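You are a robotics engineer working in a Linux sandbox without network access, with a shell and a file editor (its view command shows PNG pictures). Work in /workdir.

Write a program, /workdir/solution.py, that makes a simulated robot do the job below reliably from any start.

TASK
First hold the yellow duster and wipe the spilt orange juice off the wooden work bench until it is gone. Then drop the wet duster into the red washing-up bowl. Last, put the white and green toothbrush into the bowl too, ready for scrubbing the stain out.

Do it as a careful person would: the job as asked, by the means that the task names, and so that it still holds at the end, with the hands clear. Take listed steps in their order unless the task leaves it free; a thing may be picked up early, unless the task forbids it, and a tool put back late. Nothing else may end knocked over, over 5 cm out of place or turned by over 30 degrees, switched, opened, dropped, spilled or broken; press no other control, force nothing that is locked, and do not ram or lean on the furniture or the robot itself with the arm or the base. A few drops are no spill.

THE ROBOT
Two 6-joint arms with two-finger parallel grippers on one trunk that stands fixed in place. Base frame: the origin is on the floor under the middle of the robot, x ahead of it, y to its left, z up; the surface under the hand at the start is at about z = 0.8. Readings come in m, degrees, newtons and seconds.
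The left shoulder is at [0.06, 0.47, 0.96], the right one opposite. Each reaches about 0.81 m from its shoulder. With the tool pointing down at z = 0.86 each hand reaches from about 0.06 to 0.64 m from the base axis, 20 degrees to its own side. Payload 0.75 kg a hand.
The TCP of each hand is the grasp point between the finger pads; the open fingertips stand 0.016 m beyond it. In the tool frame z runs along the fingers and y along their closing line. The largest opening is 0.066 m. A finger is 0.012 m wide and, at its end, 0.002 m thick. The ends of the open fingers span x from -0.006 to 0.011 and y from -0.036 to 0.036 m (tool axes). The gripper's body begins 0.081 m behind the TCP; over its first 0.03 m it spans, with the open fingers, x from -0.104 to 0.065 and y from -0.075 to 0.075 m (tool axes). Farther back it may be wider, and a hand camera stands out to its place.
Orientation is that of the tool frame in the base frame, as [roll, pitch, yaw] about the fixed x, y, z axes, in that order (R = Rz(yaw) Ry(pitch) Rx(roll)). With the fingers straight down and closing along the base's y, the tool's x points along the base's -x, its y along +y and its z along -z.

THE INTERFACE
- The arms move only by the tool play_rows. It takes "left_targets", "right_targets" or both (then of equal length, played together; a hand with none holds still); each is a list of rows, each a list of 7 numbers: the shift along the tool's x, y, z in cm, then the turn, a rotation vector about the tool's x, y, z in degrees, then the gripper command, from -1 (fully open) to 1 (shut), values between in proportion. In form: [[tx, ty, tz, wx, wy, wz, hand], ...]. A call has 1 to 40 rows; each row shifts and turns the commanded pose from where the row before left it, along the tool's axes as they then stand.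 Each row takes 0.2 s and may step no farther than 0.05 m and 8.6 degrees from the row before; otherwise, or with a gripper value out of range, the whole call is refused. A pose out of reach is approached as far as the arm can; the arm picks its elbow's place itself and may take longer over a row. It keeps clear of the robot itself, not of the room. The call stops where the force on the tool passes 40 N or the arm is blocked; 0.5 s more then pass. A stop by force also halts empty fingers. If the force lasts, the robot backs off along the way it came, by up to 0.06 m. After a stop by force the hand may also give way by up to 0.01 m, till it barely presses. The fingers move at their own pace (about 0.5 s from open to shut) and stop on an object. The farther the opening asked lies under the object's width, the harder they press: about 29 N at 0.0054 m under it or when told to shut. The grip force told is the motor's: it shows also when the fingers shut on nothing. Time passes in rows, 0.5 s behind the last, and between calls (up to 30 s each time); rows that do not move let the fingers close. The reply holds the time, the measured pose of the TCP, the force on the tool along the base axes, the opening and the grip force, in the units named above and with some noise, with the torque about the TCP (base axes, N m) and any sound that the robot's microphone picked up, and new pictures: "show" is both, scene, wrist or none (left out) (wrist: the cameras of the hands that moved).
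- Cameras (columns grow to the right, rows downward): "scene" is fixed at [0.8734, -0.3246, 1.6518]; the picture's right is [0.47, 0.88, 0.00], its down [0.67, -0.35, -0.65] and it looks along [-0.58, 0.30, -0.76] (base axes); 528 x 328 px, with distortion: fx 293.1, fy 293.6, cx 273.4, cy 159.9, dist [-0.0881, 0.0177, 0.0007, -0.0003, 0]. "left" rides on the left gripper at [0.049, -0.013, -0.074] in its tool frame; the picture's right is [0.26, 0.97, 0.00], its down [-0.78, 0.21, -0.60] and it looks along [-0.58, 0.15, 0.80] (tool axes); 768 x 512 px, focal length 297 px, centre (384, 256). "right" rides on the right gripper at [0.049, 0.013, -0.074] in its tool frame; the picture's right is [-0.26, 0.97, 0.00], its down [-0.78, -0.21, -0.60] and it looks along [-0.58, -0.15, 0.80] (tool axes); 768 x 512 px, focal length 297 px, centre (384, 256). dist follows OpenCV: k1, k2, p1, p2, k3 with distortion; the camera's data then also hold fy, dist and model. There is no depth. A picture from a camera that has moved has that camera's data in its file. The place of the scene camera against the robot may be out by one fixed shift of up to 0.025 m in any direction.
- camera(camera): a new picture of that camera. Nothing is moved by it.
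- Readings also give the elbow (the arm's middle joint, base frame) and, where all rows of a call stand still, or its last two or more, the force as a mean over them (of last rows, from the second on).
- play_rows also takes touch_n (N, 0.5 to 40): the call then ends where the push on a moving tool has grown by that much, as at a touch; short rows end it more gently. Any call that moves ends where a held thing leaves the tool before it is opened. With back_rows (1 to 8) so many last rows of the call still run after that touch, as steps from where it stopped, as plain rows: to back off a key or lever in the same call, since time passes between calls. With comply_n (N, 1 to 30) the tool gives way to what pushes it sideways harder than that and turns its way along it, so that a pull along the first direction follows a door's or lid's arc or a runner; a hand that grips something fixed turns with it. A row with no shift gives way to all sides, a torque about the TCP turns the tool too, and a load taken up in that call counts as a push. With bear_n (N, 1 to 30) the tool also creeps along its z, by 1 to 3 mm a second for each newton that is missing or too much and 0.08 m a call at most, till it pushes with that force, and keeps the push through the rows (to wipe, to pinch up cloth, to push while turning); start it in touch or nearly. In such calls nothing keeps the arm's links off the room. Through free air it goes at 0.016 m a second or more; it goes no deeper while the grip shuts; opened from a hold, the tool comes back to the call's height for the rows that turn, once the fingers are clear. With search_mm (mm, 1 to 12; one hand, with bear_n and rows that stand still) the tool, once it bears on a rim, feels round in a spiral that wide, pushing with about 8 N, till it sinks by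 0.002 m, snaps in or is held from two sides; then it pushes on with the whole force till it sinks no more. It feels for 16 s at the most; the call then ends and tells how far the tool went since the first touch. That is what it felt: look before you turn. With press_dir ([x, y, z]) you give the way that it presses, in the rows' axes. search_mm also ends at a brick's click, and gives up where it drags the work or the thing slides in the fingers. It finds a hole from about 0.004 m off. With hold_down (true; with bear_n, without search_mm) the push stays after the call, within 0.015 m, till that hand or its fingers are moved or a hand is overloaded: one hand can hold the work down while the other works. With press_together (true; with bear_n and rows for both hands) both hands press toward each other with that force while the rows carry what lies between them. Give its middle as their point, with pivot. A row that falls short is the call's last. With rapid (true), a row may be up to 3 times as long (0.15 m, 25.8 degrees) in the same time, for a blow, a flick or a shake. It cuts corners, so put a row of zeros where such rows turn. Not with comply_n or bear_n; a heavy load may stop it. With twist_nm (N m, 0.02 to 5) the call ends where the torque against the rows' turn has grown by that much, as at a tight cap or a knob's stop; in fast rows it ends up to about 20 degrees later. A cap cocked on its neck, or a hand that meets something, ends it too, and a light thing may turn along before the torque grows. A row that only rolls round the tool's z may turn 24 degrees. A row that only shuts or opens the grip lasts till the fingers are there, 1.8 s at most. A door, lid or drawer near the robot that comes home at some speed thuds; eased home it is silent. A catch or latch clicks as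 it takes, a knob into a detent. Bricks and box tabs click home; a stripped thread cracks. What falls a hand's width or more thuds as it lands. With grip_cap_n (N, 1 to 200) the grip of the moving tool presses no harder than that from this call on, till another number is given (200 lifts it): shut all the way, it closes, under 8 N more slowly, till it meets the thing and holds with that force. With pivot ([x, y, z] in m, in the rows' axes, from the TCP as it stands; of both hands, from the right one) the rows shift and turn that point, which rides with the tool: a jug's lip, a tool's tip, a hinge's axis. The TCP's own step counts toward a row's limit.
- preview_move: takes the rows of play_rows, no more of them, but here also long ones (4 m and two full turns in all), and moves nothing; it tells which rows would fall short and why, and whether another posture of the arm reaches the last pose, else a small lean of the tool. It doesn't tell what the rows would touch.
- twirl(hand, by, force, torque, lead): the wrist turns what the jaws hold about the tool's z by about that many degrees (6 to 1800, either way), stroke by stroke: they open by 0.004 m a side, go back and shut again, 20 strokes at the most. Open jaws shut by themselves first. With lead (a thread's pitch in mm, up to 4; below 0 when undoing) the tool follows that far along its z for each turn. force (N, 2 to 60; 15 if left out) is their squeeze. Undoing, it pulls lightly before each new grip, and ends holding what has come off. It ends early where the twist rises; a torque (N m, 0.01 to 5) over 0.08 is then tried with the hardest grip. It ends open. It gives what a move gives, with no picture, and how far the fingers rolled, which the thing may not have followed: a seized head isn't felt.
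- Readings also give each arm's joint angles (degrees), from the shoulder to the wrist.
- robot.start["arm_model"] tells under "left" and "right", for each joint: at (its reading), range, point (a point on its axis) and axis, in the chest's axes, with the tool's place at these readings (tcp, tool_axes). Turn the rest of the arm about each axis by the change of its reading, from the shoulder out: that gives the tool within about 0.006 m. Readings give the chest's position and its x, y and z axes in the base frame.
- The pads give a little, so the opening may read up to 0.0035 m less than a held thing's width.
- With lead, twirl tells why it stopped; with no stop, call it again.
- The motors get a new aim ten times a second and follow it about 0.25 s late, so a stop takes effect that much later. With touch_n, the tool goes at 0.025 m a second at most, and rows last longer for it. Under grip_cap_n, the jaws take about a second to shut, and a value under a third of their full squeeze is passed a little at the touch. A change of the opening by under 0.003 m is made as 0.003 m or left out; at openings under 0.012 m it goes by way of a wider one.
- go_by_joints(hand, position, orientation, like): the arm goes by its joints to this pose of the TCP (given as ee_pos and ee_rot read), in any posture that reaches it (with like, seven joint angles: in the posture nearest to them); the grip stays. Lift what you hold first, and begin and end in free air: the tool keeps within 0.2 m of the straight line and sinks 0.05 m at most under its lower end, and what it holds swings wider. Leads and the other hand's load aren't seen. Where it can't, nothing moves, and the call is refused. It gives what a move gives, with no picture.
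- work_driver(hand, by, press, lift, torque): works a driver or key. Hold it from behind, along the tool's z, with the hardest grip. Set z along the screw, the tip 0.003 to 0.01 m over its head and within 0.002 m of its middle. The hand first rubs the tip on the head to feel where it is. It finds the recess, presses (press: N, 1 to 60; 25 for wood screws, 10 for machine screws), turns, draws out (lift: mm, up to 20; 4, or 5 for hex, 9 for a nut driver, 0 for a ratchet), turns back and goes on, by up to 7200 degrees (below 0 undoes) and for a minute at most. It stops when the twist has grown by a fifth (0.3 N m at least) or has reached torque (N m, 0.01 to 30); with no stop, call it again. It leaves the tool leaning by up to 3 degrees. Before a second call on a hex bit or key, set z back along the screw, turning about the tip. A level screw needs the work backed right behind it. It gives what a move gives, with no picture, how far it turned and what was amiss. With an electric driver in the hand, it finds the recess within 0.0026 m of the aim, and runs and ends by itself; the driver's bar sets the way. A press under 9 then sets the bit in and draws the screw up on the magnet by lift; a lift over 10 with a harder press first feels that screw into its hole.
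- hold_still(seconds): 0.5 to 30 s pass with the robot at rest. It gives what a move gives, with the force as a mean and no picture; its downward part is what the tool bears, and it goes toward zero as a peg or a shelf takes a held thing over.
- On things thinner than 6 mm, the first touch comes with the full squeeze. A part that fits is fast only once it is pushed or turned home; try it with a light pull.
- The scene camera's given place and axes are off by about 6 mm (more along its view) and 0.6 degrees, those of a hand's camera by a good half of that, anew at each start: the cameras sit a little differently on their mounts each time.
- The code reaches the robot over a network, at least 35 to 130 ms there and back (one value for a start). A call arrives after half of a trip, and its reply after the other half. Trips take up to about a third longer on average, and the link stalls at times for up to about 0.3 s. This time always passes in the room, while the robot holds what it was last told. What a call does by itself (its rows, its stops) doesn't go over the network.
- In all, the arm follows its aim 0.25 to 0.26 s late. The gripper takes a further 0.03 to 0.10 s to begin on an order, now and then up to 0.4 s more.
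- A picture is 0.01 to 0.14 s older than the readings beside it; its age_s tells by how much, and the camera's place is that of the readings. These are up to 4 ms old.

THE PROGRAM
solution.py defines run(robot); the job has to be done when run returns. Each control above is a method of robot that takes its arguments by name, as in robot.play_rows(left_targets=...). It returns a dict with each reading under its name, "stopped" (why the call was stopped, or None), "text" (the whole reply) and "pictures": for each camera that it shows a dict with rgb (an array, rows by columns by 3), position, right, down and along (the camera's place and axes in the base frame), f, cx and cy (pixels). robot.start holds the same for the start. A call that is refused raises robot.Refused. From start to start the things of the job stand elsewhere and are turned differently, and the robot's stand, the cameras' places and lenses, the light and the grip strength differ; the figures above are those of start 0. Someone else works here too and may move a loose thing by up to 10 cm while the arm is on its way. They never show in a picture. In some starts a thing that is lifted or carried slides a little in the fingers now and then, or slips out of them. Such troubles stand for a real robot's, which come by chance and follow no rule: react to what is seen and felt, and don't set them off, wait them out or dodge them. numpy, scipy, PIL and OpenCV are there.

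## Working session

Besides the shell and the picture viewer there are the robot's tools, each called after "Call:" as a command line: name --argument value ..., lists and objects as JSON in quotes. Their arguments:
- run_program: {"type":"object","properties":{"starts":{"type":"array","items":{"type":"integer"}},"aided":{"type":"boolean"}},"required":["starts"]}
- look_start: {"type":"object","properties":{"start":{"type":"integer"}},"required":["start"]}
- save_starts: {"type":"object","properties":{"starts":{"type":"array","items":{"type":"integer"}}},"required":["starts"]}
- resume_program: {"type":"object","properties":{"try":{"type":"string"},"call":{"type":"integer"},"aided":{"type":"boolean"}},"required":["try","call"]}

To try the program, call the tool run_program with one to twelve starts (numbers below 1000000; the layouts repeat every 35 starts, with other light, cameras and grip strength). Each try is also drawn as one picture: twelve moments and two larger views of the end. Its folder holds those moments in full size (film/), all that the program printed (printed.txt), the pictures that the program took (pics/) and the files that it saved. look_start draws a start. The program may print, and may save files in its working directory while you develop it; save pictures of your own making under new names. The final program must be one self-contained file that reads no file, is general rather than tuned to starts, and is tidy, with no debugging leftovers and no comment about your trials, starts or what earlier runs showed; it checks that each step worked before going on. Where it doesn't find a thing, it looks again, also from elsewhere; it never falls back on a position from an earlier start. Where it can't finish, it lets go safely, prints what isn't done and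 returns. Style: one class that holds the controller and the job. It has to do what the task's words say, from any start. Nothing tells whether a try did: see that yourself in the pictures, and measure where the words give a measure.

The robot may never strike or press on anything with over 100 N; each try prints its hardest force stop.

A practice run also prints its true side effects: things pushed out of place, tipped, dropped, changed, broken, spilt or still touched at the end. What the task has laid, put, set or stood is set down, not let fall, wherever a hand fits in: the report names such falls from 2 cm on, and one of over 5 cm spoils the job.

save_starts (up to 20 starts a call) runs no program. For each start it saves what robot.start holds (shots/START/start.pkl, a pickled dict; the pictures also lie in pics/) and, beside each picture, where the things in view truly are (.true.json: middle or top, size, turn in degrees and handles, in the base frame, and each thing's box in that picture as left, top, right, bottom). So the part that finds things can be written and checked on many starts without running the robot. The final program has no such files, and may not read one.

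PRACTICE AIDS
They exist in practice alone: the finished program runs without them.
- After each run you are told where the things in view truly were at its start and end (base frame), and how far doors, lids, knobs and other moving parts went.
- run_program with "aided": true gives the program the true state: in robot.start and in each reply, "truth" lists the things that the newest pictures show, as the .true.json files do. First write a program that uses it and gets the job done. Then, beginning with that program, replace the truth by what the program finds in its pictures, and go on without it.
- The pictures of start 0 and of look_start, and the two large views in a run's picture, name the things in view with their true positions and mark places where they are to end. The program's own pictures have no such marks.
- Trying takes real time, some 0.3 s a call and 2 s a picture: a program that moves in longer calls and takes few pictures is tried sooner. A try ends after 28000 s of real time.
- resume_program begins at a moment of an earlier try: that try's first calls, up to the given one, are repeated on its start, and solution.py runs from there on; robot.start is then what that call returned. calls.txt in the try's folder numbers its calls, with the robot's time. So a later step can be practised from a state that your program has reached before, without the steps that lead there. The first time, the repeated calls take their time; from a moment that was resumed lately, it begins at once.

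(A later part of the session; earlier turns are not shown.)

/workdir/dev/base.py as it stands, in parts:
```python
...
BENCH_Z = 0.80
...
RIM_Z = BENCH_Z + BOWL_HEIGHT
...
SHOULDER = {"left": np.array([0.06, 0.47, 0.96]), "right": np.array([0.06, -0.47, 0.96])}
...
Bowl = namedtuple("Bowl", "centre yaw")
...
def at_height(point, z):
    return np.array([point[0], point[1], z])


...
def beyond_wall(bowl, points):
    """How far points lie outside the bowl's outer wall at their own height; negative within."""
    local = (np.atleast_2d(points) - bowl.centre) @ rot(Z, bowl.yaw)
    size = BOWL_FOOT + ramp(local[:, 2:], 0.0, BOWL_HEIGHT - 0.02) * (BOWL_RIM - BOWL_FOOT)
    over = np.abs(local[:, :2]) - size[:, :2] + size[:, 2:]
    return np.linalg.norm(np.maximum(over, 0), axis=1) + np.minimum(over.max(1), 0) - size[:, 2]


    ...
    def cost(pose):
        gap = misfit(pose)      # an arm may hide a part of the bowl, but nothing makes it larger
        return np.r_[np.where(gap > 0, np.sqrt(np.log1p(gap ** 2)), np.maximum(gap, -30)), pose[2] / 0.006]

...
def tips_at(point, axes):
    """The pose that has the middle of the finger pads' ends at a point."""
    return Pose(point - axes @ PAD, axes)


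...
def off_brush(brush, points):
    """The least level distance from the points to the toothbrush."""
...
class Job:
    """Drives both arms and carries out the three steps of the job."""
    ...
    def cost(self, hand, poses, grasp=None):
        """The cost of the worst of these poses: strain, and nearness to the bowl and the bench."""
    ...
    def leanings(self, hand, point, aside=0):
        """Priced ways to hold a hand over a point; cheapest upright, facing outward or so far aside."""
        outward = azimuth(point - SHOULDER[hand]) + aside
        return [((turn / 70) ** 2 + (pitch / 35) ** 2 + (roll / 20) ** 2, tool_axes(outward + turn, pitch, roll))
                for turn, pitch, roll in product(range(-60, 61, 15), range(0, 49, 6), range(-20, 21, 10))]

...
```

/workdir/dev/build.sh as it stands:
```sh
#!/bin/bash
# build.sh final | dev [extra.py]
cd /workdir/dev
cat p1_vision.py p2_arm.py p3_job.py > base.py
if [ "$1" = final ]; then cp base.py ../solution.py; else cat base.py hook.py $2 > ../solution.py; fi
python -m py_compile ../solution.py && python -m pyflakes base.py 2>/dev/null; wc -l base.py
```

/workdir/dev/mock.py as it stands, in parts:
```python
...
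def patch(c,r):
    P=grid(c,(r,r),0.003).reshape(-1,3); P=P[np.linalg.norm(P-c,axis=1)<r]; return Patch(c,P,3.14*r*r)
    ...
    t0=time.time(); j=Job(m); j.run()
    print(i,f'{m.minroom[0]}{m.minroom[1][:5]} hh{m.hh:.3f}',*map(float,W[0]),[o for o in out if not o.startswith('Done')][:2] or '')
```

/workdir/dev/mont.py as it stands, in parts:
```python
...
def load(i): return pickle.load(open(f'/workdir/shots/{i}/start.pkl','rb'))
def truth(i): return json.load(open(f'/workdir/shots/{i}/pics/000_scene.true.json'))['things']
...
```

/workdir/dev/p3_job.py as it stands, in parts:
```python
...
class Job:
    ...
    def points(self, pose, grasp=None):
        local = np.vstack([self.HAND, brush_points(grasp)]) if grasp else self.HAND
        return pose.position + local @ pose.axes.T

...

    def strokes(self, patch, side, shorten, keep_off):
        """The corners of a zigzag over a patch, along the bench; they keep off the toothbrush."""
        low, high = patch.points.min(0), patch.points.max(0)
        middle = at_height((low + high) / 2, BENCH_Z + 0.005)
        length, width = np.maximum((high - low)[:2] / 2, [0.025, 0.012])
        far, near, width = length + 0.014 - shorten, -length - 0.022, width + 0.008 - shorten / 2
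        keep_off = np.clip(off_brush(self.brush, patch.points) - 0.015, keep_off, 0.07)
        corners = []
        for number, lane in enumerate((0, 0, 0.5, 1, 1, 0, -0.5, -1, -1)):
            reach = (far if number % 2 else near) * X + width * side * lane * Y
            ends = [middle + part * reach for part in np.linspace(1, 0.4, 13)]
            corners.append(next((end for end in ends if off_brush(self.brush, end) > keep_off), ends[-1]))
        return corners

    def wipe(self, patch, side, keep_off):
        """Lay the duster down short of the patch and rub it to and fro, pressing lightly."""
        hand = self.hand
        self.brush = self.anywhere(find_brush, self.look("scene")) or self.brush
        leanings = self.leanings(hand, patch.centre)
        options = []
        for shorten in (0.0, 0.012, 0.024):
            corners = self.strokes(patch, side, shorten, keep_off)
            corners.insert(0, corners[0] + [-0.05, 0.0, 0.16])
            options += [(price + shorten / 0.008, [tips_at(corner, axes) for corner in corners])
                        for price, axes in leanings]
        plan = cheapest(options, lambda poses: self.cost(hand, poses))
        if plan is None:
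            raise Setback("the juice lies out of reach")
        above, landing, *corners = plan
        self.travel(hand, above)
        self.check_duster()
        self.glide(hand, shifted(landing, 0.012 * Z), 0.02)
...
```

```bash
cd /workdir/dev; cat p1_vision.py
```

```text
"""Wipe up the juice with the duster, drop it in the bowl, lay the toothbrush in after it."""
from collections import namedtuple
from contextlib import suppress
from itertools import chain, product

import cv2
import numpy as np
from scipy import ndimage
from scipy.optimize import least_squares
from scipy.spatial.transform import Rotation

X, Y, Z = np.eye(3)

# The things of the job (m). Outlines are half length, half width and corner radius.
BENCH_Z = 0.80
BOWL_HEIGHT, BOWL_LIP, BOWL_FLOOR = 0.15, 0.022, 0.007
BOWL_RIM, BOWL_FOOT = np.array([0.182, 0.162, 0.09]), np.array([0.14, 0.12, 0.075])
RIM_Z = BENCH_Z + BOWL_HEIGHT
BRUSH_LENGTH, BRUSH_Z = 0.178, BENCH_Z + 0.006
DUSTER_Z, DUSTER_HANG = BENCH_Z + 0.02, 0.16

# The robot (m, degrees). PAD, SIGHT and a held thing's points are in the tool frame.
SHOULDER = {"left": np.array([0.06, 0.47, 0.96]), "right": np.array([0.06, -0.47, 0.96])}
OTHER = {"left": "right", "right": "left"}
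UPPER_ARM, FOREARM, HAND_LENGTH = 0.3059, 0.300, 0.1997
JOINT_RANGE = np.array([[-120, -60, 30, -165, 12, -165], [120, 79, 155, 165, 120, 165]])
PAD, SIGHT = np.array([0.003, 0.0, 0.011]), np.array([-0.34, 0.0, 0.94])
FULL_OPENING, FULL_REACH = 0.066, 0.765
EASY = 2.0      # the cost up to which a pose counts as well within reach and clear of the bowl

Pose = namedtuple("Pose", "position axes")
Grasp = namedtuple("Grasp", "offset pitch roll skew")
Bowl = namedtuple("Bowl", "centre yaw")
Brush = namedtuple("Brush", "centre axis")
Patch = namedtuple("Patch", "centre points area")


# ---------------------------------------------------------------- geometry

def rot(axis, degrees):
    return Rotation.from_rotvec(np.asarray(axis, float) * np.radians(degrees)).as_matrix()


def unit(vector):
    return vector / np.linalg.norm(vector)


def azimuth(vector):
    return np.degrees(np.arctan2(vector[1], vector[0]))


def at_height(point, z):
    return np.array([point[0], point[1], z])


def ramp(value, low, high):
    return np.clip((value - low) / (high - low), 0.0, 1.0)


def outline(size, z):
    """Points round a rectangle with rounded corners."""
    a, b, radius = size
    turn = np.concatenate([np.linspace(0, np.pi / 2, 10) + k * np.pi / 2 for k in range(4)])
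    sx, sy = np.repeat([[1, -1, -1, 1], [1, 1, -1, -1]], 10, axis=1)
    return np.c_[sx * (a - radius) + radius * np.cos(turn),
                 sy * (b - radius) + radius * np.sin(turn), np.full(40, z)]


def beyond_wall(bowl, points):
    """How far points lie outside the bowl's outer wall at their own height; negative within."""
    local = (np.atleast_2d(points) - bowl.centre) @ rot(Z, bowl.yaw)
    size = BOWL_FOOT + ramp(local[:, 2:], 0.0, BOWL_HEIGHT - 0.02) * (BOWL_RIM - BOWL_FOOT)
    over = np.abs(local[:, :2]) - size[:, :2] + size[:, 2:]
    return np.linalg.norm(np.maximum(over, 0), axis=1) + np.minimum(over.max(1), 0) - size[:, 2]


# ------------------------------------------------------------------ vision

def project(picture, points):
    """Pixels of base-frame points; those behind the camera land far outside the picture."""
    axes = np.array([picture["right"], picture["down"], picture["along"]], float)
    local = (np.asarray(points) - np.asarray(picture["position"])) @ axes.T
    depth = np.maximum(local[..., 2], 1e-3)
    x, y = np.clip(local[..., 0] / depth, -2, 2), np.clip(local[..., 1] / depth, -2, 2)
    if picture.get("dist") is not None:
        k1, k2, p1, p2, k3 = picture["dist"]
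        r2 = np.minimum(x * x + y * y, 1.6)
        gain = 1 + k1 * r2 + k2 * r2 ** 2 + k3 * r2 ** 3
        x, y = (x * gain + 2 * p1 * x * y + p2 * (r2 + 2 * x * x),
                y * gain + p1 * (r2 + 2 * y * y) + 2 * p2 * x * y)
    return np.stack([picture["cx"] + picture["f"] * x,
                     picture["cy"] + picture.get("fy", picture["f"]) * y], axis=-1)


def grid(centre, half, step, first=X, second=Y):
    """A rectangle of points round centre; rows run along first, columns along second."""
    a, b = (np.arange(-round(h / step), round(h / step) + 1) * step for h in half)
    return centre + a[:, None, None] * first + b[None, :, None] * second


def spots_round(centre, half):
    """A list of level points, 2 cm apart, that fill a square."""
    return grid(centre, (half, half), 0.02).reshape(-1, 3)


def sample(picture, points):
    """The colours that a picture shows at a grid of points, black where it shows nothing."""
    pixels = project(picture, points).astype(np.float32)
    rgb = cv2.GaussianBlur(picture["rgb"].astype(np.float32), (0, 0), 0.6)
    return cv2.remap(rgb, pixels[..., 0], pixels[..., 1], cv2.INTER_LINEAR) + 1.0


def disc(radius):
    return cv2.getStructuringElement(cv2.MORPH_ELLIPSE, (2 * radius + 1, 2 * radius + 1))


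def grow(mask, radius):
    return cv2.dilate(mask.astype(np.uint8), disc(radius)) > 0


def despeckle(mask, radius):
    return cv2.morphologyEx(mask.astype(np.uint8), cv2.MORPH_OPEN, disc(radius)) > 0


def blobs(mask, gap=0):
    """The connected parts of a mask, largest first; parts under two gaps apart count as one."""
    labels, count = ndimage.label(grow(mask, gap))
    sizes = np.bincount(labels[mask], minlength=count + 1)[1:]
    return [mask & (labels == k + 1) for k in np.argsort(-sizes)[:8]]


def hull(mask):
    filled = np.zeros(mask.shape, np.uint8)
    if mask.any():
        cv2.fillConvexPoly(filled, cv2.convexHull(cv2.findNonZero(mask.astype(np.uint8))), 1)
    return filled > 0


def warmth(rgb):
    """Saturation toward the warm colours, and their hue from 0 (red) to 1 (yellow)."""
    r, g, b = np.moveaxis(rgb, -1, 0)
    return (r - b) / r, (g - b) / np.maximum(r - b, 1.0)


def is_red(rgb):
    saturation, hue = warmth(rgb)
    return (rgb[..., 0] > 45) & (rgb[..., 1] < 0.76 * rgb[..., 0]) & (saturation > 0.2) & (hue < 0.2)


def is_yellow(rgb):
    saturation, hue = warmth(rgb)
    return (rgb[..., 0] > 60) & (saturation * hue > 0.48) & (hue > 0.62) & (hue < 1.25)


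def wood_of(rgb):
    """The pixels that show wood, and the wood's usual colour."""
    saturation, hue = warmth(rgb)
    brown = (rgb[..., 0] > 45) & (hue > 0.28) & (hue < 0.9) & ~is_yellow(rgb)
    sure = brown & (saturation > 0.3)
    if sure.sum() < 200:
        return sure, np.array([200.0, 150.0, 100.0])
    usual = np.percentile(saturation[sure], 60)
    overexposed = (rgb[..., 0] > 250) & (rgb[..., 1] > 225) & (saturation * hue > 0.12) & ~is_yellow(rgb)
    wood = (brown & (saturation > 0.66 * usual)) | overexposed
    return wood, np.median(rgb[wood], axis=0)


def is_wood(rgb):
    return wood_of(rgb)[0]


def brush_colours(rgb, wood_colour):
    """How much each pixel looks like the toothbrush (white or green), and like its green alone."""
    r, g, b = np.moveaxis(rgb, -1, 0)
    wood_saturation = warmth(wood_colour)[0]
    white = (ramp(warmth(rgb)[0] / wood_saturation, 0.7, 0.35)
             * ramp(rgb.min(-1) / wood_colour[0], 0.55, 0.75))
    green = ramp((np.minimum(g, 1.15 * b) - r) / g, 0.1, 0.22) * ramp(g / wood_colour[1], 0.4, 0.55)
    return np.maximum(white, green), green


def find_bowl(picture, guess=None):
    """Fit the bowl's outline to the largest red shape; None if too little of it agrees."""
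    rgb = cv2.GaussianBlur(picture["rgb"].astype(np.float32), (0, 0), 0.7) + 1.0
    parts = blobs(despeckle(is_red(rgb), 1), gap=6)
    if not parts or parts[0].sum() < 800:
        return None
    pixels = cv2.convexHull(cv2.findNonZero(parts[0].astype(np.uint8)))[:, 0]
    turn = np.linspace(0, 2 * np.pi, 60, endpoint=False)
    normals = np.array([np.cos(turn), np.sin(turn)])
    extent, outermost = (pixels @ normals).max(0), pixels[(pixels @ normals).argmax(0)]
    framed = ((outermost > 1) & (outermost < np.array(rgb.shape[1::-1]) - 2)).all(1)
    shape = np.vstack([outline(BOWL_RIM, BOWL_HEIGHT), outline(BOWL_RIM, BOWL_HEIGHT - 0.014),
                       outline(BOWL_FOOT, 0.005)])

    def misfit(pose):
        model = shape @ rot(Z, 100 * pose[3]).T + pose[:3] + BENCH_Z * Z
        gap = (project(picture, model) @ normals).max(0) - extent - 0.5
        return np.where(framed | (gap < 0), gap, 0.0)

    def cost(pose):
        gap = misfit(pose)      # an arm may hide a part of the bowl, but nothing makes it larger
        return np.r_[np.where(gap > 0, np.sqrt(np.log1p(gap ** 2)), np.maximum(gap, -30)), pose[2] / 0.006]

    if guess is None:
        x, y = (outermost.mean(0) - [picture["cx"], picture["cy"]]) / picture["f"]
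        ray = picture["along"] + x * np.asarray(picture["right"]) + y * np.asarray(picture["down"])
        middle = picture["position"] + ray * (BENCH_Z + 0.1 - picture["position"][2]) / ray[2]
    else:
        middle = guess.centre
    fits = [least_squares(cost, [*middle[:2], 0.0, yaw], loss="soft_l1", x_scale=[1, 1, 1, 5], max_nfev=30)
            for yaw in (0.0, 0.45, 0.9, 1.35)]
    pose = min(fits, key=lambda fit: fit.cost).x
    if (framed & (np.abs(misfit(pose)) < 1.8)).mean() < 0.55:
        return None
    return Bowl(at_height(pose, BENCH_Z), 100 * pose[3])


def as_patch(points, mask, step):
    return Patch(points[mask].mean(0), points[mask], mask.sum() * step ** 2)


def find_duster(picture, centre, half, z=DUSTER_Z):
    """The largest yellow patch within a rectangle on a level plane."""
    step = 0.003
    points = grid(at_height(centre, z), half, step)
    parts = blobs(despeckle(is_yellow(sample(picture, points)), 1), gap=3)
    if not parts or parts[0].sum() * step ** 2 < 0.0012:
        return None
    return as_patch(points, ndimage.binary_fill_holes(parts[0]), step)


def bare_wood(rgb):
    """The wood that lies clear of everything on it, on a grid of 2 mm."""
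    wood = ~despeckle(~is_wood(rgb), 1)
    return wood & ~grow(~wood, 4) & ~grow(despeckle(is_yellow(rgb) | is_red(rgb), 2), 10)


def find_spill(picture, centre, half, least_area=0.0008):
    """The patch that is more orange than the wood is before and behind it along the grain."""
    step = 0.002
    points = grid(at_height(centre, BENCH_Z), half, step)
    rgb = sample(picture, points)
    bare = bare_wood(rgb)
    orange = cv2.GaussianBlur(np.log(rgb + 8) @ [0.3, 0.85, -1.15], (0, 0), 1.5)
    excess = np.zeros_like(orange)
    for column in np.flatnonzero(bare.sum(0) > 45):
        rows = bare[:, column]
        line = orange[rows, column]
        excess[rows, column] = line - ndimage.median_filter(line, min(111, len(line) | 1), mode="reflect")
    best, best_weight = None, 0.0
    for part in blobs(despeckle(excess > 0.06, 2), gap=2):
        rim = grow(part, 9) & ~grow(part, 4)
        strength = np.percentile(excess[part], 75) - max(0.0, np.median(excess[rim]))
        weight = excess[part].sum() * bare[rim].mean() ** 2
        if (part.sum() * step ** 2 > least_area and strength > 0.09 and bare[rim].mean() > 0.55
                and weight > best_weight):
            best, best_weight = part, weight
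    return None if best is None else as_patch(points, best, step)


def find_brush(picture, centre, half):
    """The white and green bar with wood beside it, within a rectangle on the bench."""
    step = 0.003
    points = grid(at_height(centre, BRUSH_Z), half, step)
    rgb = sample(picture, points)
    wood, wood_colour = wood_of(rgb)
    bench = hull(despeckle(wood, 3))
    body, green = brush_colours(rgb, wood_colour)
    bowl = blobs(despeckle(is_red(rgb), 2), gap=3)
    body = body * grow(bench, 1) * (~hull(bowl[0]) if bowl else 1)
    layers = [layer.astype(np.float32) for layer in (body, wood, green * body)]
    offsets = grid(np.zeros(3), (0.105, 0.105), step)
    best = (0.0, None, None)
    for yaw in range(0, 180, 3):
        along, across = (np.abs(offsets @ axis) for axis in rot(Z, yaw).T[:2])
        core = ramp(across, 0.005, 0.002) * (along < 0.085)
        flanks = ramp(np.abs(across - 0.016), 0.004, 0.002) * (along < 0.085)
        inside, beside, inlay = (
            cv2.filter2D(layer, -1, (kernel / kernel.sum()).astype(np.float32), borderType=cv2.BORDER_CONSTANT)
            for layer, kernel in zip(layers, (core, flanks, core * (along < 0.04))))
        score = inside * (beside + np.minimum(1.5 * inlay, 0.5))
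        place = np.unravel_index(score.argmax(), score.shape)
        if score[place] > best[0]:
            best = (score[place], points[place], rot(Z, yaw) @ X)
    if best[0] < 0.45:
        return None
    traced = trace_brush(picture, Brush(*best[1:]), 0.01)
    return traced and traced[0]


def trace_brush(picture, guess, leeway):
    """Fit the toothbrush's centre line near a guess; also gives the length that is seen of it."""
    step, across = 0.001, np.cross(Z, guess.axis)
    points = grid(guess.centre, (0.13, leeway + 0.03), step, guess.axis, across)
    rgb = sample(picture, points)
    wood, wood_colour = wood_of(rgb)
    body = brush_colours(rgb, wood_colour)[0]
    blue = np.log(rgb[..., 2]) + 0.7 * body
    blue = cv2.blur(blue.astype(np.float32), (3, 5))
    sides = [np.roll(blue, shift, axis=1) for shift in (-12, 12)]
    ridge = body * ramp(blue - np.maximum(*sides), 0.0, 0.5)
    ridge[:, :12] = ridge[:, -12:] = 0
    rows = np.arange(len(ridge)) - len(ridge) // 2
    columns = np.arange(ridge.shape[1]) - ridge.shape[1] // 2
    reach = round(leeway / step)
    lines = np.array(list(product(range(-reach, reach + 1), np.arange(-0.2, 0.201, 0.01))))
    track = np.clip(np.rint(lines[:, :1] + lines[:, 1:] * rows).astype(int) - columns[0], 0, len(columns) - 1)
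    offset, slope = lines[cv2.blur(ridge, (7, 1))[np.arange(len(rows)), track].sum(1).argmax()]
    for _ in range(2):
        weight = ridge * (np.abs(columns - (offset + slope * rows)[:, None]) < 9)
        seen = ndimage.binary_closing(weight.sum(1) > 1.5, np.ones(25))
        runs, count = ndimage.label(seen)
        seen = runs == 1 + np.argmax(np.bincount(runs, minlength=2)[1:])
        used = seen & (weight.sum(1) > 1.5)
        if used.sum() < 40 or np.median(weight[used].sum(1)) < 4.5:
            return None
        middles = (weight[used] @ columns) / weight[used].sum(1)
        slope, offset = np.polyfit(rows[used], middles, 1)
    first, last = rows[seen][[0, -1]]
    middle = (first + last) / 2
    centre = guess.centre + step * (middle * guess.axis + (offset + slope * middle) * across)
    return Brush(centre, unit(guess.axis + slope * across)), (last - first) * step


def share(picture, points, test):
    """The part of a grid of points at which the picture's colour passes a test."""
    return test(sample(picture, points)).mean()


def free_end(picture, brush, along):
    """The point this far along the toothbrush if bare wood shows beyond it, else None."""
    end, across = brush.centre + along * brush.axis, np.cross(Z, brush.axis)
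    beyond = grid(end + 0.011 * np.sign(along) * brush.axis, (0.006, 0.002), 0.001, brush.axis, across)
    return end if share(picture, beyond, is_wood) > 0.6 else None


def find_offered_brush(pictures, poses, grasp):
    """The shift that brings the fingers onto a held toothbrush; None if it doesn't show.

    Pale against a pale room, it shows best by what changes between two pictures as it is moved.
    The poses are those that would grasp it in either picture if both arms' readings were true.
    """
    before, after = (cv2.GaussianBlur(picture["rgb"].astype(np.float32), (0, 0), 1.5) for picture in pictures)
    gain = np.median((before + 1) / (after + 1), axis=(0, 1))
    changed = ramp(np.abs(np.minimum(before, 255 * gain) - np.minimum(gain * after, 255)).max(-1), 6, 16)
    axis, spans = rot(Y, grasp.pitch) @ X, np.array([0.04, 0.07, 0.04, 0.45])
    guesses = spans * list(product(*(np.linspace(-1, 1, count) for count in (11, 57, 11, 13))))
    shifts = guesses[:, :3] @ [axis, Y, Z]
    along = BRUSH_LENGTH / 2 - grasp.offset + np.r_[np.linspace(-0.075, -0.005, 12), 0.007, 0.014]
    lines = PAD + shifts[:, None] + along[:, None] * (axis + guesses[:, 3:, None] * Y)
    score = 1 - ((guesses / spans) ** 2) @ [0.05, 0.0, 0.1, 0.1]
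    for picture, rgb, pose in zip(pictures, (before, after), poses):
        pale = cv2.GaussianBlur(changed * ramp(rgb[..., 1], 70, 110), (0, 0), 4)
        pixels = project(picture, pose.position + lines @ pose.axes.T)
        shown = ndimage.map_coordinates(pale, [pixels[..., 1], pixels[..., 0]], order=1)
        score = score * shown[:, :-2].mean(1) * (1 - 0.4 * shown[:, -2:].mean(1))
    return poses[-1].axes @ shifts[score.argmax()] if score.max() > 0.2 else None


def look_into_bowl(picture, bowl):
    """The colours seen through the level of the rim, their places and how far out they lie."""
    bowl = find_bowl(picture, bowl) or bowl
    points = grid(at_height(bowl.centre, RIM_Z), (0.22, 0.22), 0.002)
    return sample(picture, points), points, beyond_wall(bowl, points.reshape(-1, 3)).reshape(points.shape[:2])


def duster_in_bowl(picture, bowl):
    """Whether the duster shows in the bowl, and the points of the rim that it covers."""
    rgb, points, beyond = look_into_bowl(picture, bowl)
    saturation, hue = warmth(rgb)
    inside = hull(despeckle(is_red(rgb), 2)) & (beyond < -BOWL_LIP)
    soaked = despeckle((saturation > 0.22) & (hue > 0.55) & (hue < 1.3) & (rgb[..., 0] > 50), 2)
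    on_rim = despeckle(is_yellow(rgb), 1) & (beyond > -0.014) & (beyond < -0.002)
    return (soaked & inside).sum() > 120, points[on_rim]


def brush_in_bowl(picture, bowl):
    """Whether a long, thin, white or green bar shows in the bowl."""
    rgb, points, beyond = look_into_bowl(picture, bowl)
    r, g, b = np.moveaxis(rgb, -1, 0)
    ridge = cv2.morphologyEx(np.log(b + 10), cv2.MORPH_TOPHAT, disc(5))
    bar = (np.minimum(g, 1.15 * b) > 0.85 * r) & (b > 80) & (ridge > 0.25) & (beyond < -BOWL_LIP)
    spreads = [np.linalg.eigvalsh(np.cov(points[part][:, :2].T)) for part in blobs(bar, gap=1) if part.sum() > 40]
    return any(across < 0.005 ** 2 and along > 0.017 ** 2 for across, along in spreads)
```

```bash
cd /workdir/dev; cat p2_arm.py; cat hook.py; cat dev1.py; cat lg.sh; cat pv.py
```

```text
# -------------------------------------------------------------------- arms

def tool_axes(heading, pitch=0.0, roll=0.0):
    """Fingers down, camera facing the heading; pitch swings the tips forward, roll to the left."""
    return rot(Z, heading) @ rot(X, roll) @ rot(Y, -pitch) @ np.diag([-1.0, 1.0, -1.0])


def tips_at(point, axes):
    """The pose that has the middle of the finger pads' ends at a point."""
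    return Pose(point - axes @ PAD, axes)


def shifted(pose, shift):
    return Pose(pose.position + shift, pose.axes)


def drawn_back(pose, distance):
    return shifted(pose, -distance * pose.axes[:, 2])


def turn_between(start, end):
    """The rotation vector (degrees, tool axes) that leads from one pose to another."""
    return Rotation.from_matrix(start.axes.T @ end.axes).as_rotvec(degrees=True)


def straight(start, end, step):
    """Poses along a straight line, at most one row apart."""
    shift, turn = end.position - start.position, turn_between(start, end)
    count = int(max(np.linalg.norm(shift) / step, np.linalg.norm(turn) / 8.5)) + 1
    return [Pose(start.position + shift * part, start.axes @ rot(turn, part))
            for part in np.arange(1, count + 1) / count]


def joints_at(hand, pose):
    """Swing, upper-arm pitch, elbow bend and the three wrist angles that give a pose."""
    wrist = drawn_back(pose, HAND_LENGTH).position - SHOULDER[hand]
    cosine = (wrist @ wrist - UPPER_ARM ** 2 - FOREARM ** 2) / (2 * UPPER_ARM * FOREARM)
    bend = np.arccos(np.clip(cosine, -1, 1))
    pitch = (np.arctan2(np.hypot(*wrist[:2]), wrist[2])
             - np.arctan2(FOREARM * np.sin(bend), UPPER_ARM + FOREARM * np.cos(bend)))
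    rest = (rot(Z, azimuth(wrist)) @ rot(Y, np.degrees(pitch + bend))).T @ pose.axes
    return np.r_[azimuth(wrist), np.degrees([pitch, bend, np.arctan2(rest[1, 2], rest[0, 2]),
                                             np.arccos(np.clip(rest[2, 2], -1, 1)),
                                             np.arctan2(rest[2, 1], -rest[2, 0])])]


def pose_at(hand, joints):
    upper = rot(Z, joints[0]) @ rot(Y, joints[1])
    lower = upper @ rot(Y, joints[2])
    axes = lower @ Rotation.from_euler("ZYZ", joints[3:], degrees=True).as_matrix()
    return Pose(SHOULDER[hand] + UPPER_ARM * upper[:, 2] + FOREARM * lower[:, 2] + HAND_LENGTH * axes[:, 2], axes)


def strain(hand, pose):
    """The cost of a pose for the arm: a stretched elbow or a straight wrist; infinite out of reach."""
    joints = joints_at(hand, pose)
    if (joints < JOINT_RANGE[0]).any() or (joints > JOINT_RANGE[1]).any():
        return np.inf
    return 3 * ramp(joints[2], 55, 30) ** 2 + 2 * ramp(joints[4], 30, 12) ** 2


def hand_points():
    """Points that fill the open fingers, the rail, the camera's mount and the wrist (tool frame)."""
    def block(x, y, z):
        return list(product(*(np.linspace(a, b, int((b - a) / 0.02) + 2) for a, b in (x, y, z))))

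    fingers = [block((-x, x), (-y, y), (z, z))
               for x, y, z in np.linspace([0.011, 0.036, 0.016], [0.025, 0.065, -0.064], 5)]
    return np.vstack([*fingers, block((-0.035, 0.035), (-0.08, 0.08), (-0.12, -0.081)),
                      block((-0.108, 0.068), (-0.03, 0.03), (-0.12, -0.081)),
                      block((-0.04, 0.04), (-0.04, 0.04), (-0.2, -0.14))])


def brush_points(grasp):
    """Points along a held toothbrush (tool frame)."""
    along = grasp.offset + np.linspace(-0.5, 0.5, 10) * BRUSH_LENGTH
    return PAD + along[:, None] * (rot(Y, grasp.pitch) @ -X)


def grasping(brush, grasp):
    """The pose that holds a toothbrush behind its middle, the longer part ahead of the fingers."""
    axes = tool_axes(azimuth(brush.axis) + grasp.skew, grasp.pitch, grasp.roll)
    return tips_at(brush.centre - grasp.offset * brush.axis, axes)


def off_bowl(bowl, points):
    """How near the points come to the bowl's wall, from inside, outside or above."""
    beside = np.abs(beyond_wall(bowl, points) + BOWL_LIP / 2) - BOWL_LIP / 2
    above = points[:, 2] - RIM_Z
    return np.where(above > 0, np.hypot(np.maximum(beside, 0), above), beside).min()


def off_brush(brush, points):
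    """The least level distance from the points to the toothbrush."""
    if brush is None:
        return np.inf
    offsets = np.atleast_2d(points) - brush.centre
    along = np.clip(offsets @ brush.axis, -BRUSH_LENGTH / 2, BRUSH_LENGTH / 2)
    return np.linalg.norm((offsets - np.outer(along, brush.axis))[:, :2], axis=1).min()


def cheapest(options, cost, limit=np.inf):
    """Of (price, option) pairs the option with the least price plus cost, if that is under limit."""
    best, least = None, limit
    for price, option in sorted(options, key=lambda pair: pair[0]):
        if price >= least:
            break
        total = price + cost(option)
        if total < least:
            best, least = option, total
    return best


# ================= development hook (not part of the final program) =================
import pickle as _pk, time as _time, traceback as _tb, sys as _sys
class _Spy:
    def __init__(s, robot):
        s.r=robot; s.start=robot.start; s.Refused=robot.Refused; s.n=0; s.f=open('log.txt','w'); s.pics=[]; s.tr={}; s.job=None; s.last=robot.start; s.cpu=_time.process_time()
        s.note(robot.start)
    def note(s,o):
        out=''
        for t in o.get('truth') or []:
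            if t['name'] in ('yellow duster','old toothbrush','washing up bowl'):
                v=(t['centre'],t.get('yaw'))
                if s.tr.get(t['name'])!=v: out+=f" {t['name'].split()[-1]}={v[0]},{v[1]}"
                s.tr[t['name']]=v
        return out.replace(', ',',')
    def w(s,x): s.f.write(x+'\n'); s.f.flush()
    def where(s):
        f=_sys._getframe(2); n=[]
        while f:
            if f.f_code.co_name not in('play','look','run','attempt','<genexpr>','<module>','call','<listcomp>') and f.f_globals is globals(): n.append(f.f_code.co_name)
            f=f.f_back
        return '<'.join(n[:3])
    def __getattr__(s,name):
        def call(**k):
            s.n+=1; wh=s.where(); cpu=_time.process_time()-s.cpu
            try: o=getattr(s.r,name)(**k)
            except s.Refused as e:
                s.w(f'{s.n} {wh} {name} REFUSED {e}'); raise
            x=f'{s.n} {wh}'+(f' cpu{cpu:.1f}' if cpu>1.5 else '')
            if name=='camera':
                p=o['pictures'][k['camera']]; x+=' '+k['camera']
                s.pics.append((s.n,wh,k['camera'],{**p,'rgb':cv2.imencode('.jpg',p['rgb'],[1,97])[1]},{h:s.job.pose(h) for h in SHOULDER},dict(s.tr)))
                x+=s.note(o); s.pics[-1][5].update(s.tr)
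            else:
                h=k.get('hand') or ('left' if 'left_targets' in k else 'right'); s.last=o
                x+=f" {h[0].upper()}{len(k.get(h+'_targets',[]))}{'b' if 'bear_n' in k else ''} t{o['time']} {np.round(np.array(o[h+'_ee_pos'])*1000).astype(int).tolist()} F{np.round(o[h+'_wrist_force']).astype(int).tolist()} w{o[h+'_width']*1000:.1f} q{np.round(np.array(o[h+'_joint angles'])[[0,1,3,4,5,6]]).astype(int).tolist()}".replace(', ',',')
                extra=[l for l in o['text'].split('\n') if l and not l.startswith(('left_','right_','time','chest','taken','stops so far','left joints allow','right joints allow'))]
                if o['stopped'] or extra: x+=f" STOP={o['stopped']} {[e for e in extra if e!=o['stopped']]}"
            s.w(x); s.cpu=_time.process_time(); return o
        return call
def _trace(spy,name):
    f=globals()[name]
    def g(*a,**k):
        r=f(*a,**k)
        def fm(v):
            if isinstance(v,Patch): return f'Patch({v.centre[:2].round(3)},{v.area*1e4:.0f}cm2)'
            if isinstance(v,Brush): return f'Brush({v.centre.round(3)},{azimuth(v.axis):.0f})'
            if isinstance(v,Bowl): return f'Bowl({v.centre[:2].round(3)},{v.yaw:.0f})'
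            if isinstance(v,Pose): return f'Pose({v.position.round(3)},z{v.axes[:,2].round(2)},h{azimuth(v.axes[:,1])-90:.0f})'
            if isinstance(v,Grasp): return str(tuple(v))
            if isinstance(v,(tuple,list)): return '('+','.join(map(fm,v[:3]))+')'
            if isinstance(v,np.ndarray): return str(v.shape)
            return f'{v:.3g}' if isinstance(v,float) else str(v)
        if _sys._getframe(1).f_code.co_name not in('find_brush',): spy.w(f'      {name} -> {fm(r)}')
        return r
    globals()[name]=g
    return f
def run(robot):
    spy=_Spy(robot); job=Job(spy); spy.job=job
    old={n:_trace(spy,n) for n in ('find_bowl','find_duster','find_spill','find_brush','trace_brush','cheapest','share','duster_in_bowl','brush_in_bowl')}
    import builtins
    fob=find_offered_brush; rec=[]
    def fob2(pictures,poses,pitch):
        r=fob(pictures,poses,pitch); spy.w(f'      find_offered_brush -> {None if r is None else (r@poses[-1].axes).round(3)}')
        rec.append((pictures,[tuple(p) for p in poses],tuple(pitch),r)); _pk.dump(rec,open('offer.pkl','wb')); return r
    old['find_offered_brush']=fob; globals()['find_offered_brush']=fob2
    globals()['print']=lambda *a: (builtins.print(f"[{spy.n} t{spy.last['time']}]",*a), spy.w('#### '+' '.join(map(str,a))))
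    try:
        _dev(job,spy) if '_dev' in globals() else job.run()
    except Exception: builtins.print(_tb.format_exc())
    finally:
        globals().update(old); _pk.dump([(a,b,c,d,{h:tuple(v) for h,v in e.items()},f) for a,b,c,d,e,f in spy.pics],open('pics.pkl','wb'))

def _dev(job,spy):
    grip0,drop0=Job.grip,Job.drop_duster
    def grip(self,hand,opening,rows=1,bear=None):
        caller=_sys._getframe(1).f_code.co_name
        watch=opening==0 and caller in('pick','hand_over')
        if watch: devpre(self,hand)
        grip0(self,hand,opening,rows,bear)
        if watch: devpost(self,hand)
    def devpre(self,hand): self.look(hand)
    def devpost(self,hand): self.look(hand)
    def devspill(self):
        point=self.spill.centre
        view=cheapest([(p,Pose(point-0.11*a@SIGHT,a)) for p,a in self.leanings(self.hand,point)],lambda q:self.cost(self.hand,[q]))
        self.travel(self.hand,view); self.look(self.hand)
    def drop_duster(self):
        drop0(self); devspill(self)
    Job.grip,Job.drop_duster=grip,drop_duster
    try: job.run()
    finally: Job.grip,Job.drop_duster=grip0,drop0
#!/bin/bash
# lg.sh RUN from to
awk -v a=$2 -v b=$3 '/^[0-9]+ /{n=$1} n>=a&&n<=b' /workdir/runs/$1*/log.txt | sed 's/<wipe_up_juice//;s/<put_brush_in_bowl//;s/<drop_duster//;s/^ *//;s/  */ /g' | grep -v "${4:-^find_bowl}" | cut -c1-${5:-170}
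import pickle,glob,sys,cv2,numpy as np
from mont import montage
def pics(run):
    d=sorted(glob.glob(f'/workdir/runs/{run}*'))[0]; out={}
    for n,wh,cam,p,poses,tr in pickle.load(open(d+'/pics.pkl','rb')):
        p=dict(p); p['rgb']=cv2.imdecode(p['rgb'],1); out[n]=(wh,cam,p,poses,tr)
    return out
if __name__=='__main__':
    cols=int(sys.argv[1]); W=int(sys.argv[2]); ims=[]
    for a in sys.argv[3:]:
        run,sel=a.split(':'); P=pics(run)
        for s in sel.split(','):
            for n in ([int(s)] if s.isdigit() else [n for n in P if P[n][0].startswith(s)]):
                im=P[n][2]['rgb'][:,:,::-1]; im=cv2.resize(im,(W,int(W*im.shape[0]/im.shape[1])),interpolation=cv2.INTER_AREA if im.shape[1]>W else cv2.INTER_CUBIC)
                cv2.putText(im,f'{run}:{n}',(5,16),0,0.5,(0,255,0),1); ims.append(im)
    cv2.imwrite('/workdir/dev/s.png',montage(ims,cols))
```

```bash
cd /workdir/dev; cat > t11.py <<'EOF'
import sys,base
from base import *
from mont import truth,load
for i in range(35):
    T={t['name']:t for t in truth(i)}
    D=at_height(T['yellow duster']['centre'],0.8); S=D+[0.238,-0.012,0]
    b=T['washing up bowl']; B=Bowl(at_height(b['centre'],0.8),b['yaw'])
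    h=min(SHOULDER,key=lambda h:np.linalg.norm(D-SHOULDER[h]))
    print(i,h,S[:2].round(3),'reach',np.linalg.norm((S-SHOULDER[h])[:2]).round(3),'bowl',B.centre[:2],round(B.yaw),'rim gap',beyond_wall(B,at_height(S,RIM_Z)).round(3))
EOF
python t11.py
```

```text
0 right [ 0.529 -0.155] reach 0.565 bowl [0.36  0.116] -177 rim gap [0.127]
1 right [ 0.529 -0.105] reach 0.594 bowl [0.368 0.185] 3 rim gap [0.142]
2 right [ 0.529 -0.105] reach 0.594 bowl [0.42 0.17] -90 rim gap [0.097]
3 right [ 0.629 -0.105] reach 0.676 bowl [0.548 0.175] -179 rim gap [0.119]
4 right [ 0.529 -0.155] reach 0.565 bowl [0.42 0.12] -90 rim gap [0.097]
5 right [ 0.579 -0.155] reach 0.607 bowl [0.572 0.108] -179 rim gap [0.101]
6 right [ 0.579 -0.105] reach 0.634 bowl [0.476 0.184] 1 rim gap [0.129]
7 right [ 0.529 -0.105] reach 0.594 bowl [0.42 0.17] -90 rim gap [0.097]
8 right [ 0.529 -0.105] reach 0.594 bowl [0.389 0.167] 4 rim gap [0.121]
9 right [ 0.629 -0.105] reach 0.676 bowl [0.52 0.17] -90 rim gap [0.097]
10 right [ 0.579 -0.155] reach 0.607 bowl [0.47 0.12] -90 rim gap [0.097]
11 right [ 0.579 -0.155] reach 0.607 bowl [0.47 0.12] -90 rim gap [0.097]
12 right [ 0.529 -0.155] reach 0.565 bowl [0.42 0.12] -90 rim gap [0.097]
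13 right [ 0.529 -0.055] reach 0.626 bowl [0.42 0.22] -90 rim gap [0.097]
14 right [ 0.529 -0.155] reach 0.565 bowl [0.374 0.12 ] 3 rim gap [0.126]
15 right [ 0.529 -0.055] reach 0.626 bowl [0.436 0.222] -5 rim gap [0.107]
16 right [ 0.529 -0.105] reach 0.594 bowl [0.42 0.17] -90 rim gap [0.097]
17 right [ 0.529 -0.155] reach 0.565 bowl [0.42 0.12] -90 rim gap [0.097]
18 right [ 0.529 -0.105] reach 0.594 bowl [0.409 0.166] -176 rim gap [0.117]
19 right [ 0.529 -0.055] reach 0.626 bowl [0.42 0.22] -90 rim gap [0.097]
20 right [ 0.529 -0.205] reach 0.539 bowl [0.462 0.06 ] 2 rim gap [0.105]
21 right [ 0.529 -0.105] reach 0.594 bowl [0.42 0.17] -90 rim gap [0.097]
22 right [ 0.579 -0.155] reach 0.607 bowl [0.575 0.13 ] -177 rim gap [0.123]
23 right [ 0.529 -0.105] reach 0.594 bowl [0.42 0.17] -90 rim gap [0.097]
24 right [ 0.579 -0.155] reach 0.607 bowl [0.495 0.133] 0 rim gap [0.126]
25 left [0.529 0.495] reach 0.47 bowl [0.42 0.77] -90 rim gap [0.097]
26 right [ 0.529 -0.105] reach 0.594 bowl [0.397 0.164] -2 rim gap [0.108]
27 right [ 0.529 -0.105] reach 0.594 bowl [0.42 0.17] -90 rim gap [0.097]
28 right [ 0.529 -0.105] reach 0.594 bowl [0.426 0.182] -1 rim gap [0.124]
29 right [ 0.529 -0.155] reach 0.565 bowl [0.412 0.131] 0 rim gap [0.125]
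30 right [ 0.529 -0.105] reach 0.594 bowl [0.42 0.17] -90 rim gap [0.097]
31 right [ 0.529 -0.205] reach 0.539 bowl [0.42 0.07] -90 rim gap [0.097]
32 right [ 0.579 -0.155] reach 0.607 bowl [0.511 0.107] -179 rim gap [0.101]
33 right [ 0.529 -0.105] reach 0.594 bowl [0.42 0.17] -90 rim gap [0.097]
34 right [ 0.529 -0.105] reach 0.594 bowl [0.42 0.17] -90 rim gap [0.097]
```

```bash
cd /workdir/dev; cat > t12.py <<'EOF'
import sys,base
from base import *
from mont import truth,load
class R: pass
for i in (9,3,19,6):
    T={t['name']:t for t in truth(i)}
    D=at_height(T['yellow duster']['centre'],0.8); S=D+[0.238,-0.012,0.005]
    b=T['washing up bowl']; B=Bowl(at_height(b['centre'],0.8),b['yaw'])
    r=R(); r.start=load(i); j=Job(r); j.bowl=B
    L=j.leanings('right',S)
    print('layout',i)
    for dx in (0.06,0.045,0.03,0.015,0,-0.03,-0.068):
        row=[]
        for dy in (0.054,0.042,0.03,0.015,0,-0.054):
            c=min(j.cost('right',[tips_at(S+[dx,dy,0],a)]) for p,a in L)
            row.append(f'{c:5.1f}')
        print(f'{dx:6.3f}',*row)
EOF
python t12.py
```

```text
layout 9
 0.060   inf   inf   inf   3.7   3.1   0.9
 0.045   inf   6.6   3.8   2.8   1.8   0.4
 0.030   5.1   3.2   2.5   1.5   0.8   0.2
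 0.015   4.9   2.9   1.7   0.8   0.5   0.0
 0.000   3.7   2.0   1.3   0.3   0.2   0.0
-0.030   2.0   1.1   0.3   0.0   0.0   0.0
-0.068   1.5   0.4   0.2   0.0   0.0   0.0
layout 3
 0.060   inf   inf   inf   3.7   3.1   0.9
 0.045   inf   4.0   3.3   2.8   1.8   0.4
 0.030   3.7   2.9   2.2   1.3   0.8   0.2
 0.015   2.6   1.8   1.0   0.7   0.4   0.0
 0.000   1.8   0.9   0.5   0.3   0.2   0.0
-0.030   0.6   0.3   0.1   0.0   0.0   0.0
-0.068   0.2   0.0   0.0   0.0   0.0   0.0
layout 19
 0.060   2.0   1.0   0.6   0.3   0.1   0.0
 0.045   1.9   0.6   0.2   0.1   0.0   0.0
 0.030   1.1   0.7   0.3   0.0   0.0   0.0
 0.015   1.0   0.4   0.1   0.0   0.0   0.0
 0.000   1.0   0.4   0.1   0.0   0.0   0.0
-0.030   1.2   0.3   0.0   0.0   0.0   0.0
-0.068   1.9   0.8   0.0   0.0   0.0   0.0
layout 6
 0.060   2.0   1.2   0.8   0.5   0.3   0.0
 0.045   1.1   0.6   0.4   0.2   0.1   0.0
 0.030   0.5   0.3   0.2   0.1   0.0   0.0
 0.015   0.4   0.1   0.0   0.0   0.0   0.0
 0.000   0.1   0.0   0.0   0.0   0.0   0.0
-0.030   0.0   0.0   0.0   0.0   0.0   0.0
-0.068   0.0   0.0   0.0   0.0   0.0   0.0
```

```bash
cd /workdir/dev; python - <<'EOF'
s=open('p3_job.py').read()
a=s.index('    def strokes(self'); b=s.index('    def wipe(self')
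s=s[:a]+'''    def strokes(self, patch, side, trim, keep_off):
        """The corners of a zigzag over a patch, along the bench.

        They keep off the toothbrush; trim draws in those farthest off and those nearest to the bowl.
        """
        low, high = patch.points.min(0), patch.points.max(0)
        middle = at_height((low + high) / 2, BENCH_Z + 0.005)
        length, width = np.maximum((high - low)[:2] / 2, [0.025, 0.012])
        corners = middle + [[length + 0.014 if number % 2 else -length - 0.022, (width + 0.008) * side * lane, 0]
                            for number, lane in enumerate((0, 0, 0.5, 1, 1, 0, -0.5, -1, -1))]
        keep_off = np.clip(off_brush(self.brush, patch.points) - 0.015, keep_off, 0.07)
        farthest = np.linalg.norm(corners - SHOULDER[self.hand], axis=1).max() + 0.001 - trim
        nearest = beyond_wall(self.bowl, corners).min() - 0.001 + trim / 3

        def drawn_in(corner):
            ends = [middle + part * (corner - middle) for part in np.linspace(1, 0.4, 13)]
            return next((end for end in ends if off_brush(self.brush, end) > keep_off
                         and np.linalg.norm(end - SHOULDER[self.hand]) < farthest
                         and beyond_wall(self.bowl, end)[0] > nearest), ends[-1])

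        return [drawn_in(corner) for corner in corners]

'''+s[b:]
s=s.replace('''        for shorten in (0.0, 0.012, 0.024):
            corners = self.strokes(patch, side, shorten, keep_off)''','''        for trim in (0.0, 0.012, 0.024, 0.036, 0.05, 0.08):
            corners = self.strokes(patch, side, trim, keep_off)''').replace('price + shorten / 0.008','price + trim / 0.01')
open('p3_job.py','w').write(s)
m=open('mock.py').read()
m=m.replace("*map(float,W[0])","*(map(float,W[0]) if W else ['NO WIPE'])")
open('mock.py','w').write(m)
EOF
./build.sh dev dev1.py; nproc; (for g in "0 1 2 3 4 5 6 7 8" "9 10 11 12 13 14 15 16 17" "18 19 20 21 22 23 24 25" "26 27 28 29 30 31 32 33 34"; do python mock.py $g & done; wait) 2>&1 | sort -n
```

```text
1215 base.py
2
0 0.03lay hh0.028 0.106 0.126 0.3 0.051 
1 0.03lay hh0.029 0.106 0.126 0.9 0.049 
2 0.026lay hh0.029 0.106 0.126 2.1 0.036 
3 0.023put_b hh0.029 0.09 0.126 1.6 0.046 
4 0.026lay hh0.029 0.106 0.126 1.6 0.026 
5 0.02lay hh0.029 0.106 0.126 2.5 0.029 
6 0.029lay hh0.028 0.101 0.126 2.3 0.047 
7 0.026lay hh0.028 0.106 0.126 2.1 0.036 
8 0.03lay hh0.028 0.106 0.126 1.6 0.031 
9 0.026lay hh0.029 0.072 0.105 2.6 0.041 
10 0.026lay hh0.029 0.106 0.126 2.6 0.037 
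11 0.026lay hh0.029 0.106 0.126 2.6 0.037 
12 0.026lay hh0.029 0.106 0.126 1.6 0.026 
13 0.026lay hh0.028 0.101 0.126 2.5 0.031 
14 0.03lay hh0.028 0.106 0.126 0.6 0.037 
15 0.031lay hh0.028 0.106 0.108 0.7 0.046 
16 0.026lay hh0.029 0.106 0.126 2.1 0.036 
17 0.026lay hh0.029 0.106 0.126 1.6 0.026 
18 0.029wipe hh0.029 0.106 0.126 1.9 0.029 
19 0.026lay hh0.028 0.106 0.105 2.0 0.026 
20 0.022put_b hh0.028 0.106 0.126 0.5 0.037 
21 0.026lay hh0.028 0.106 0.126 2.1 0.036 
22 0.021lay hh0.029 0.106 0.126 1.1 0.045 
23 0.026lay hh0.028 0.106 0.126 2.1 0.036 
24 0.023put_b hh0.028 0.106 0.126 1.1 0.04 
25 0.027wipe hh9.000 0.106 0.126 1.4 0.027 
26 0.03lay hh0.029 0.106 0.126 1.4 0.036 
27 0.026lay hh0.028 0.106 0.126 2.1 0.036 
28 0.029lay hh0.028 0.106 0.126 0.7 0.041 
29 0.023put_b hh0.028 0.106 0.126 0.4 0.045 
30 0.026lay hh0.029 0.106 0.126 2.1 0.036 
31 0.026lay hh0.029 0.106 0.126 1.2 0.028 
32 0.023put_b hh0.029 0.106 0.126 2.5 0.029 
33 0.026lay hh0.029 0.106 0.126 2.1 0.036 
34 0.026lay hh0.029 0.106 0.126 2.1 0.036 
```

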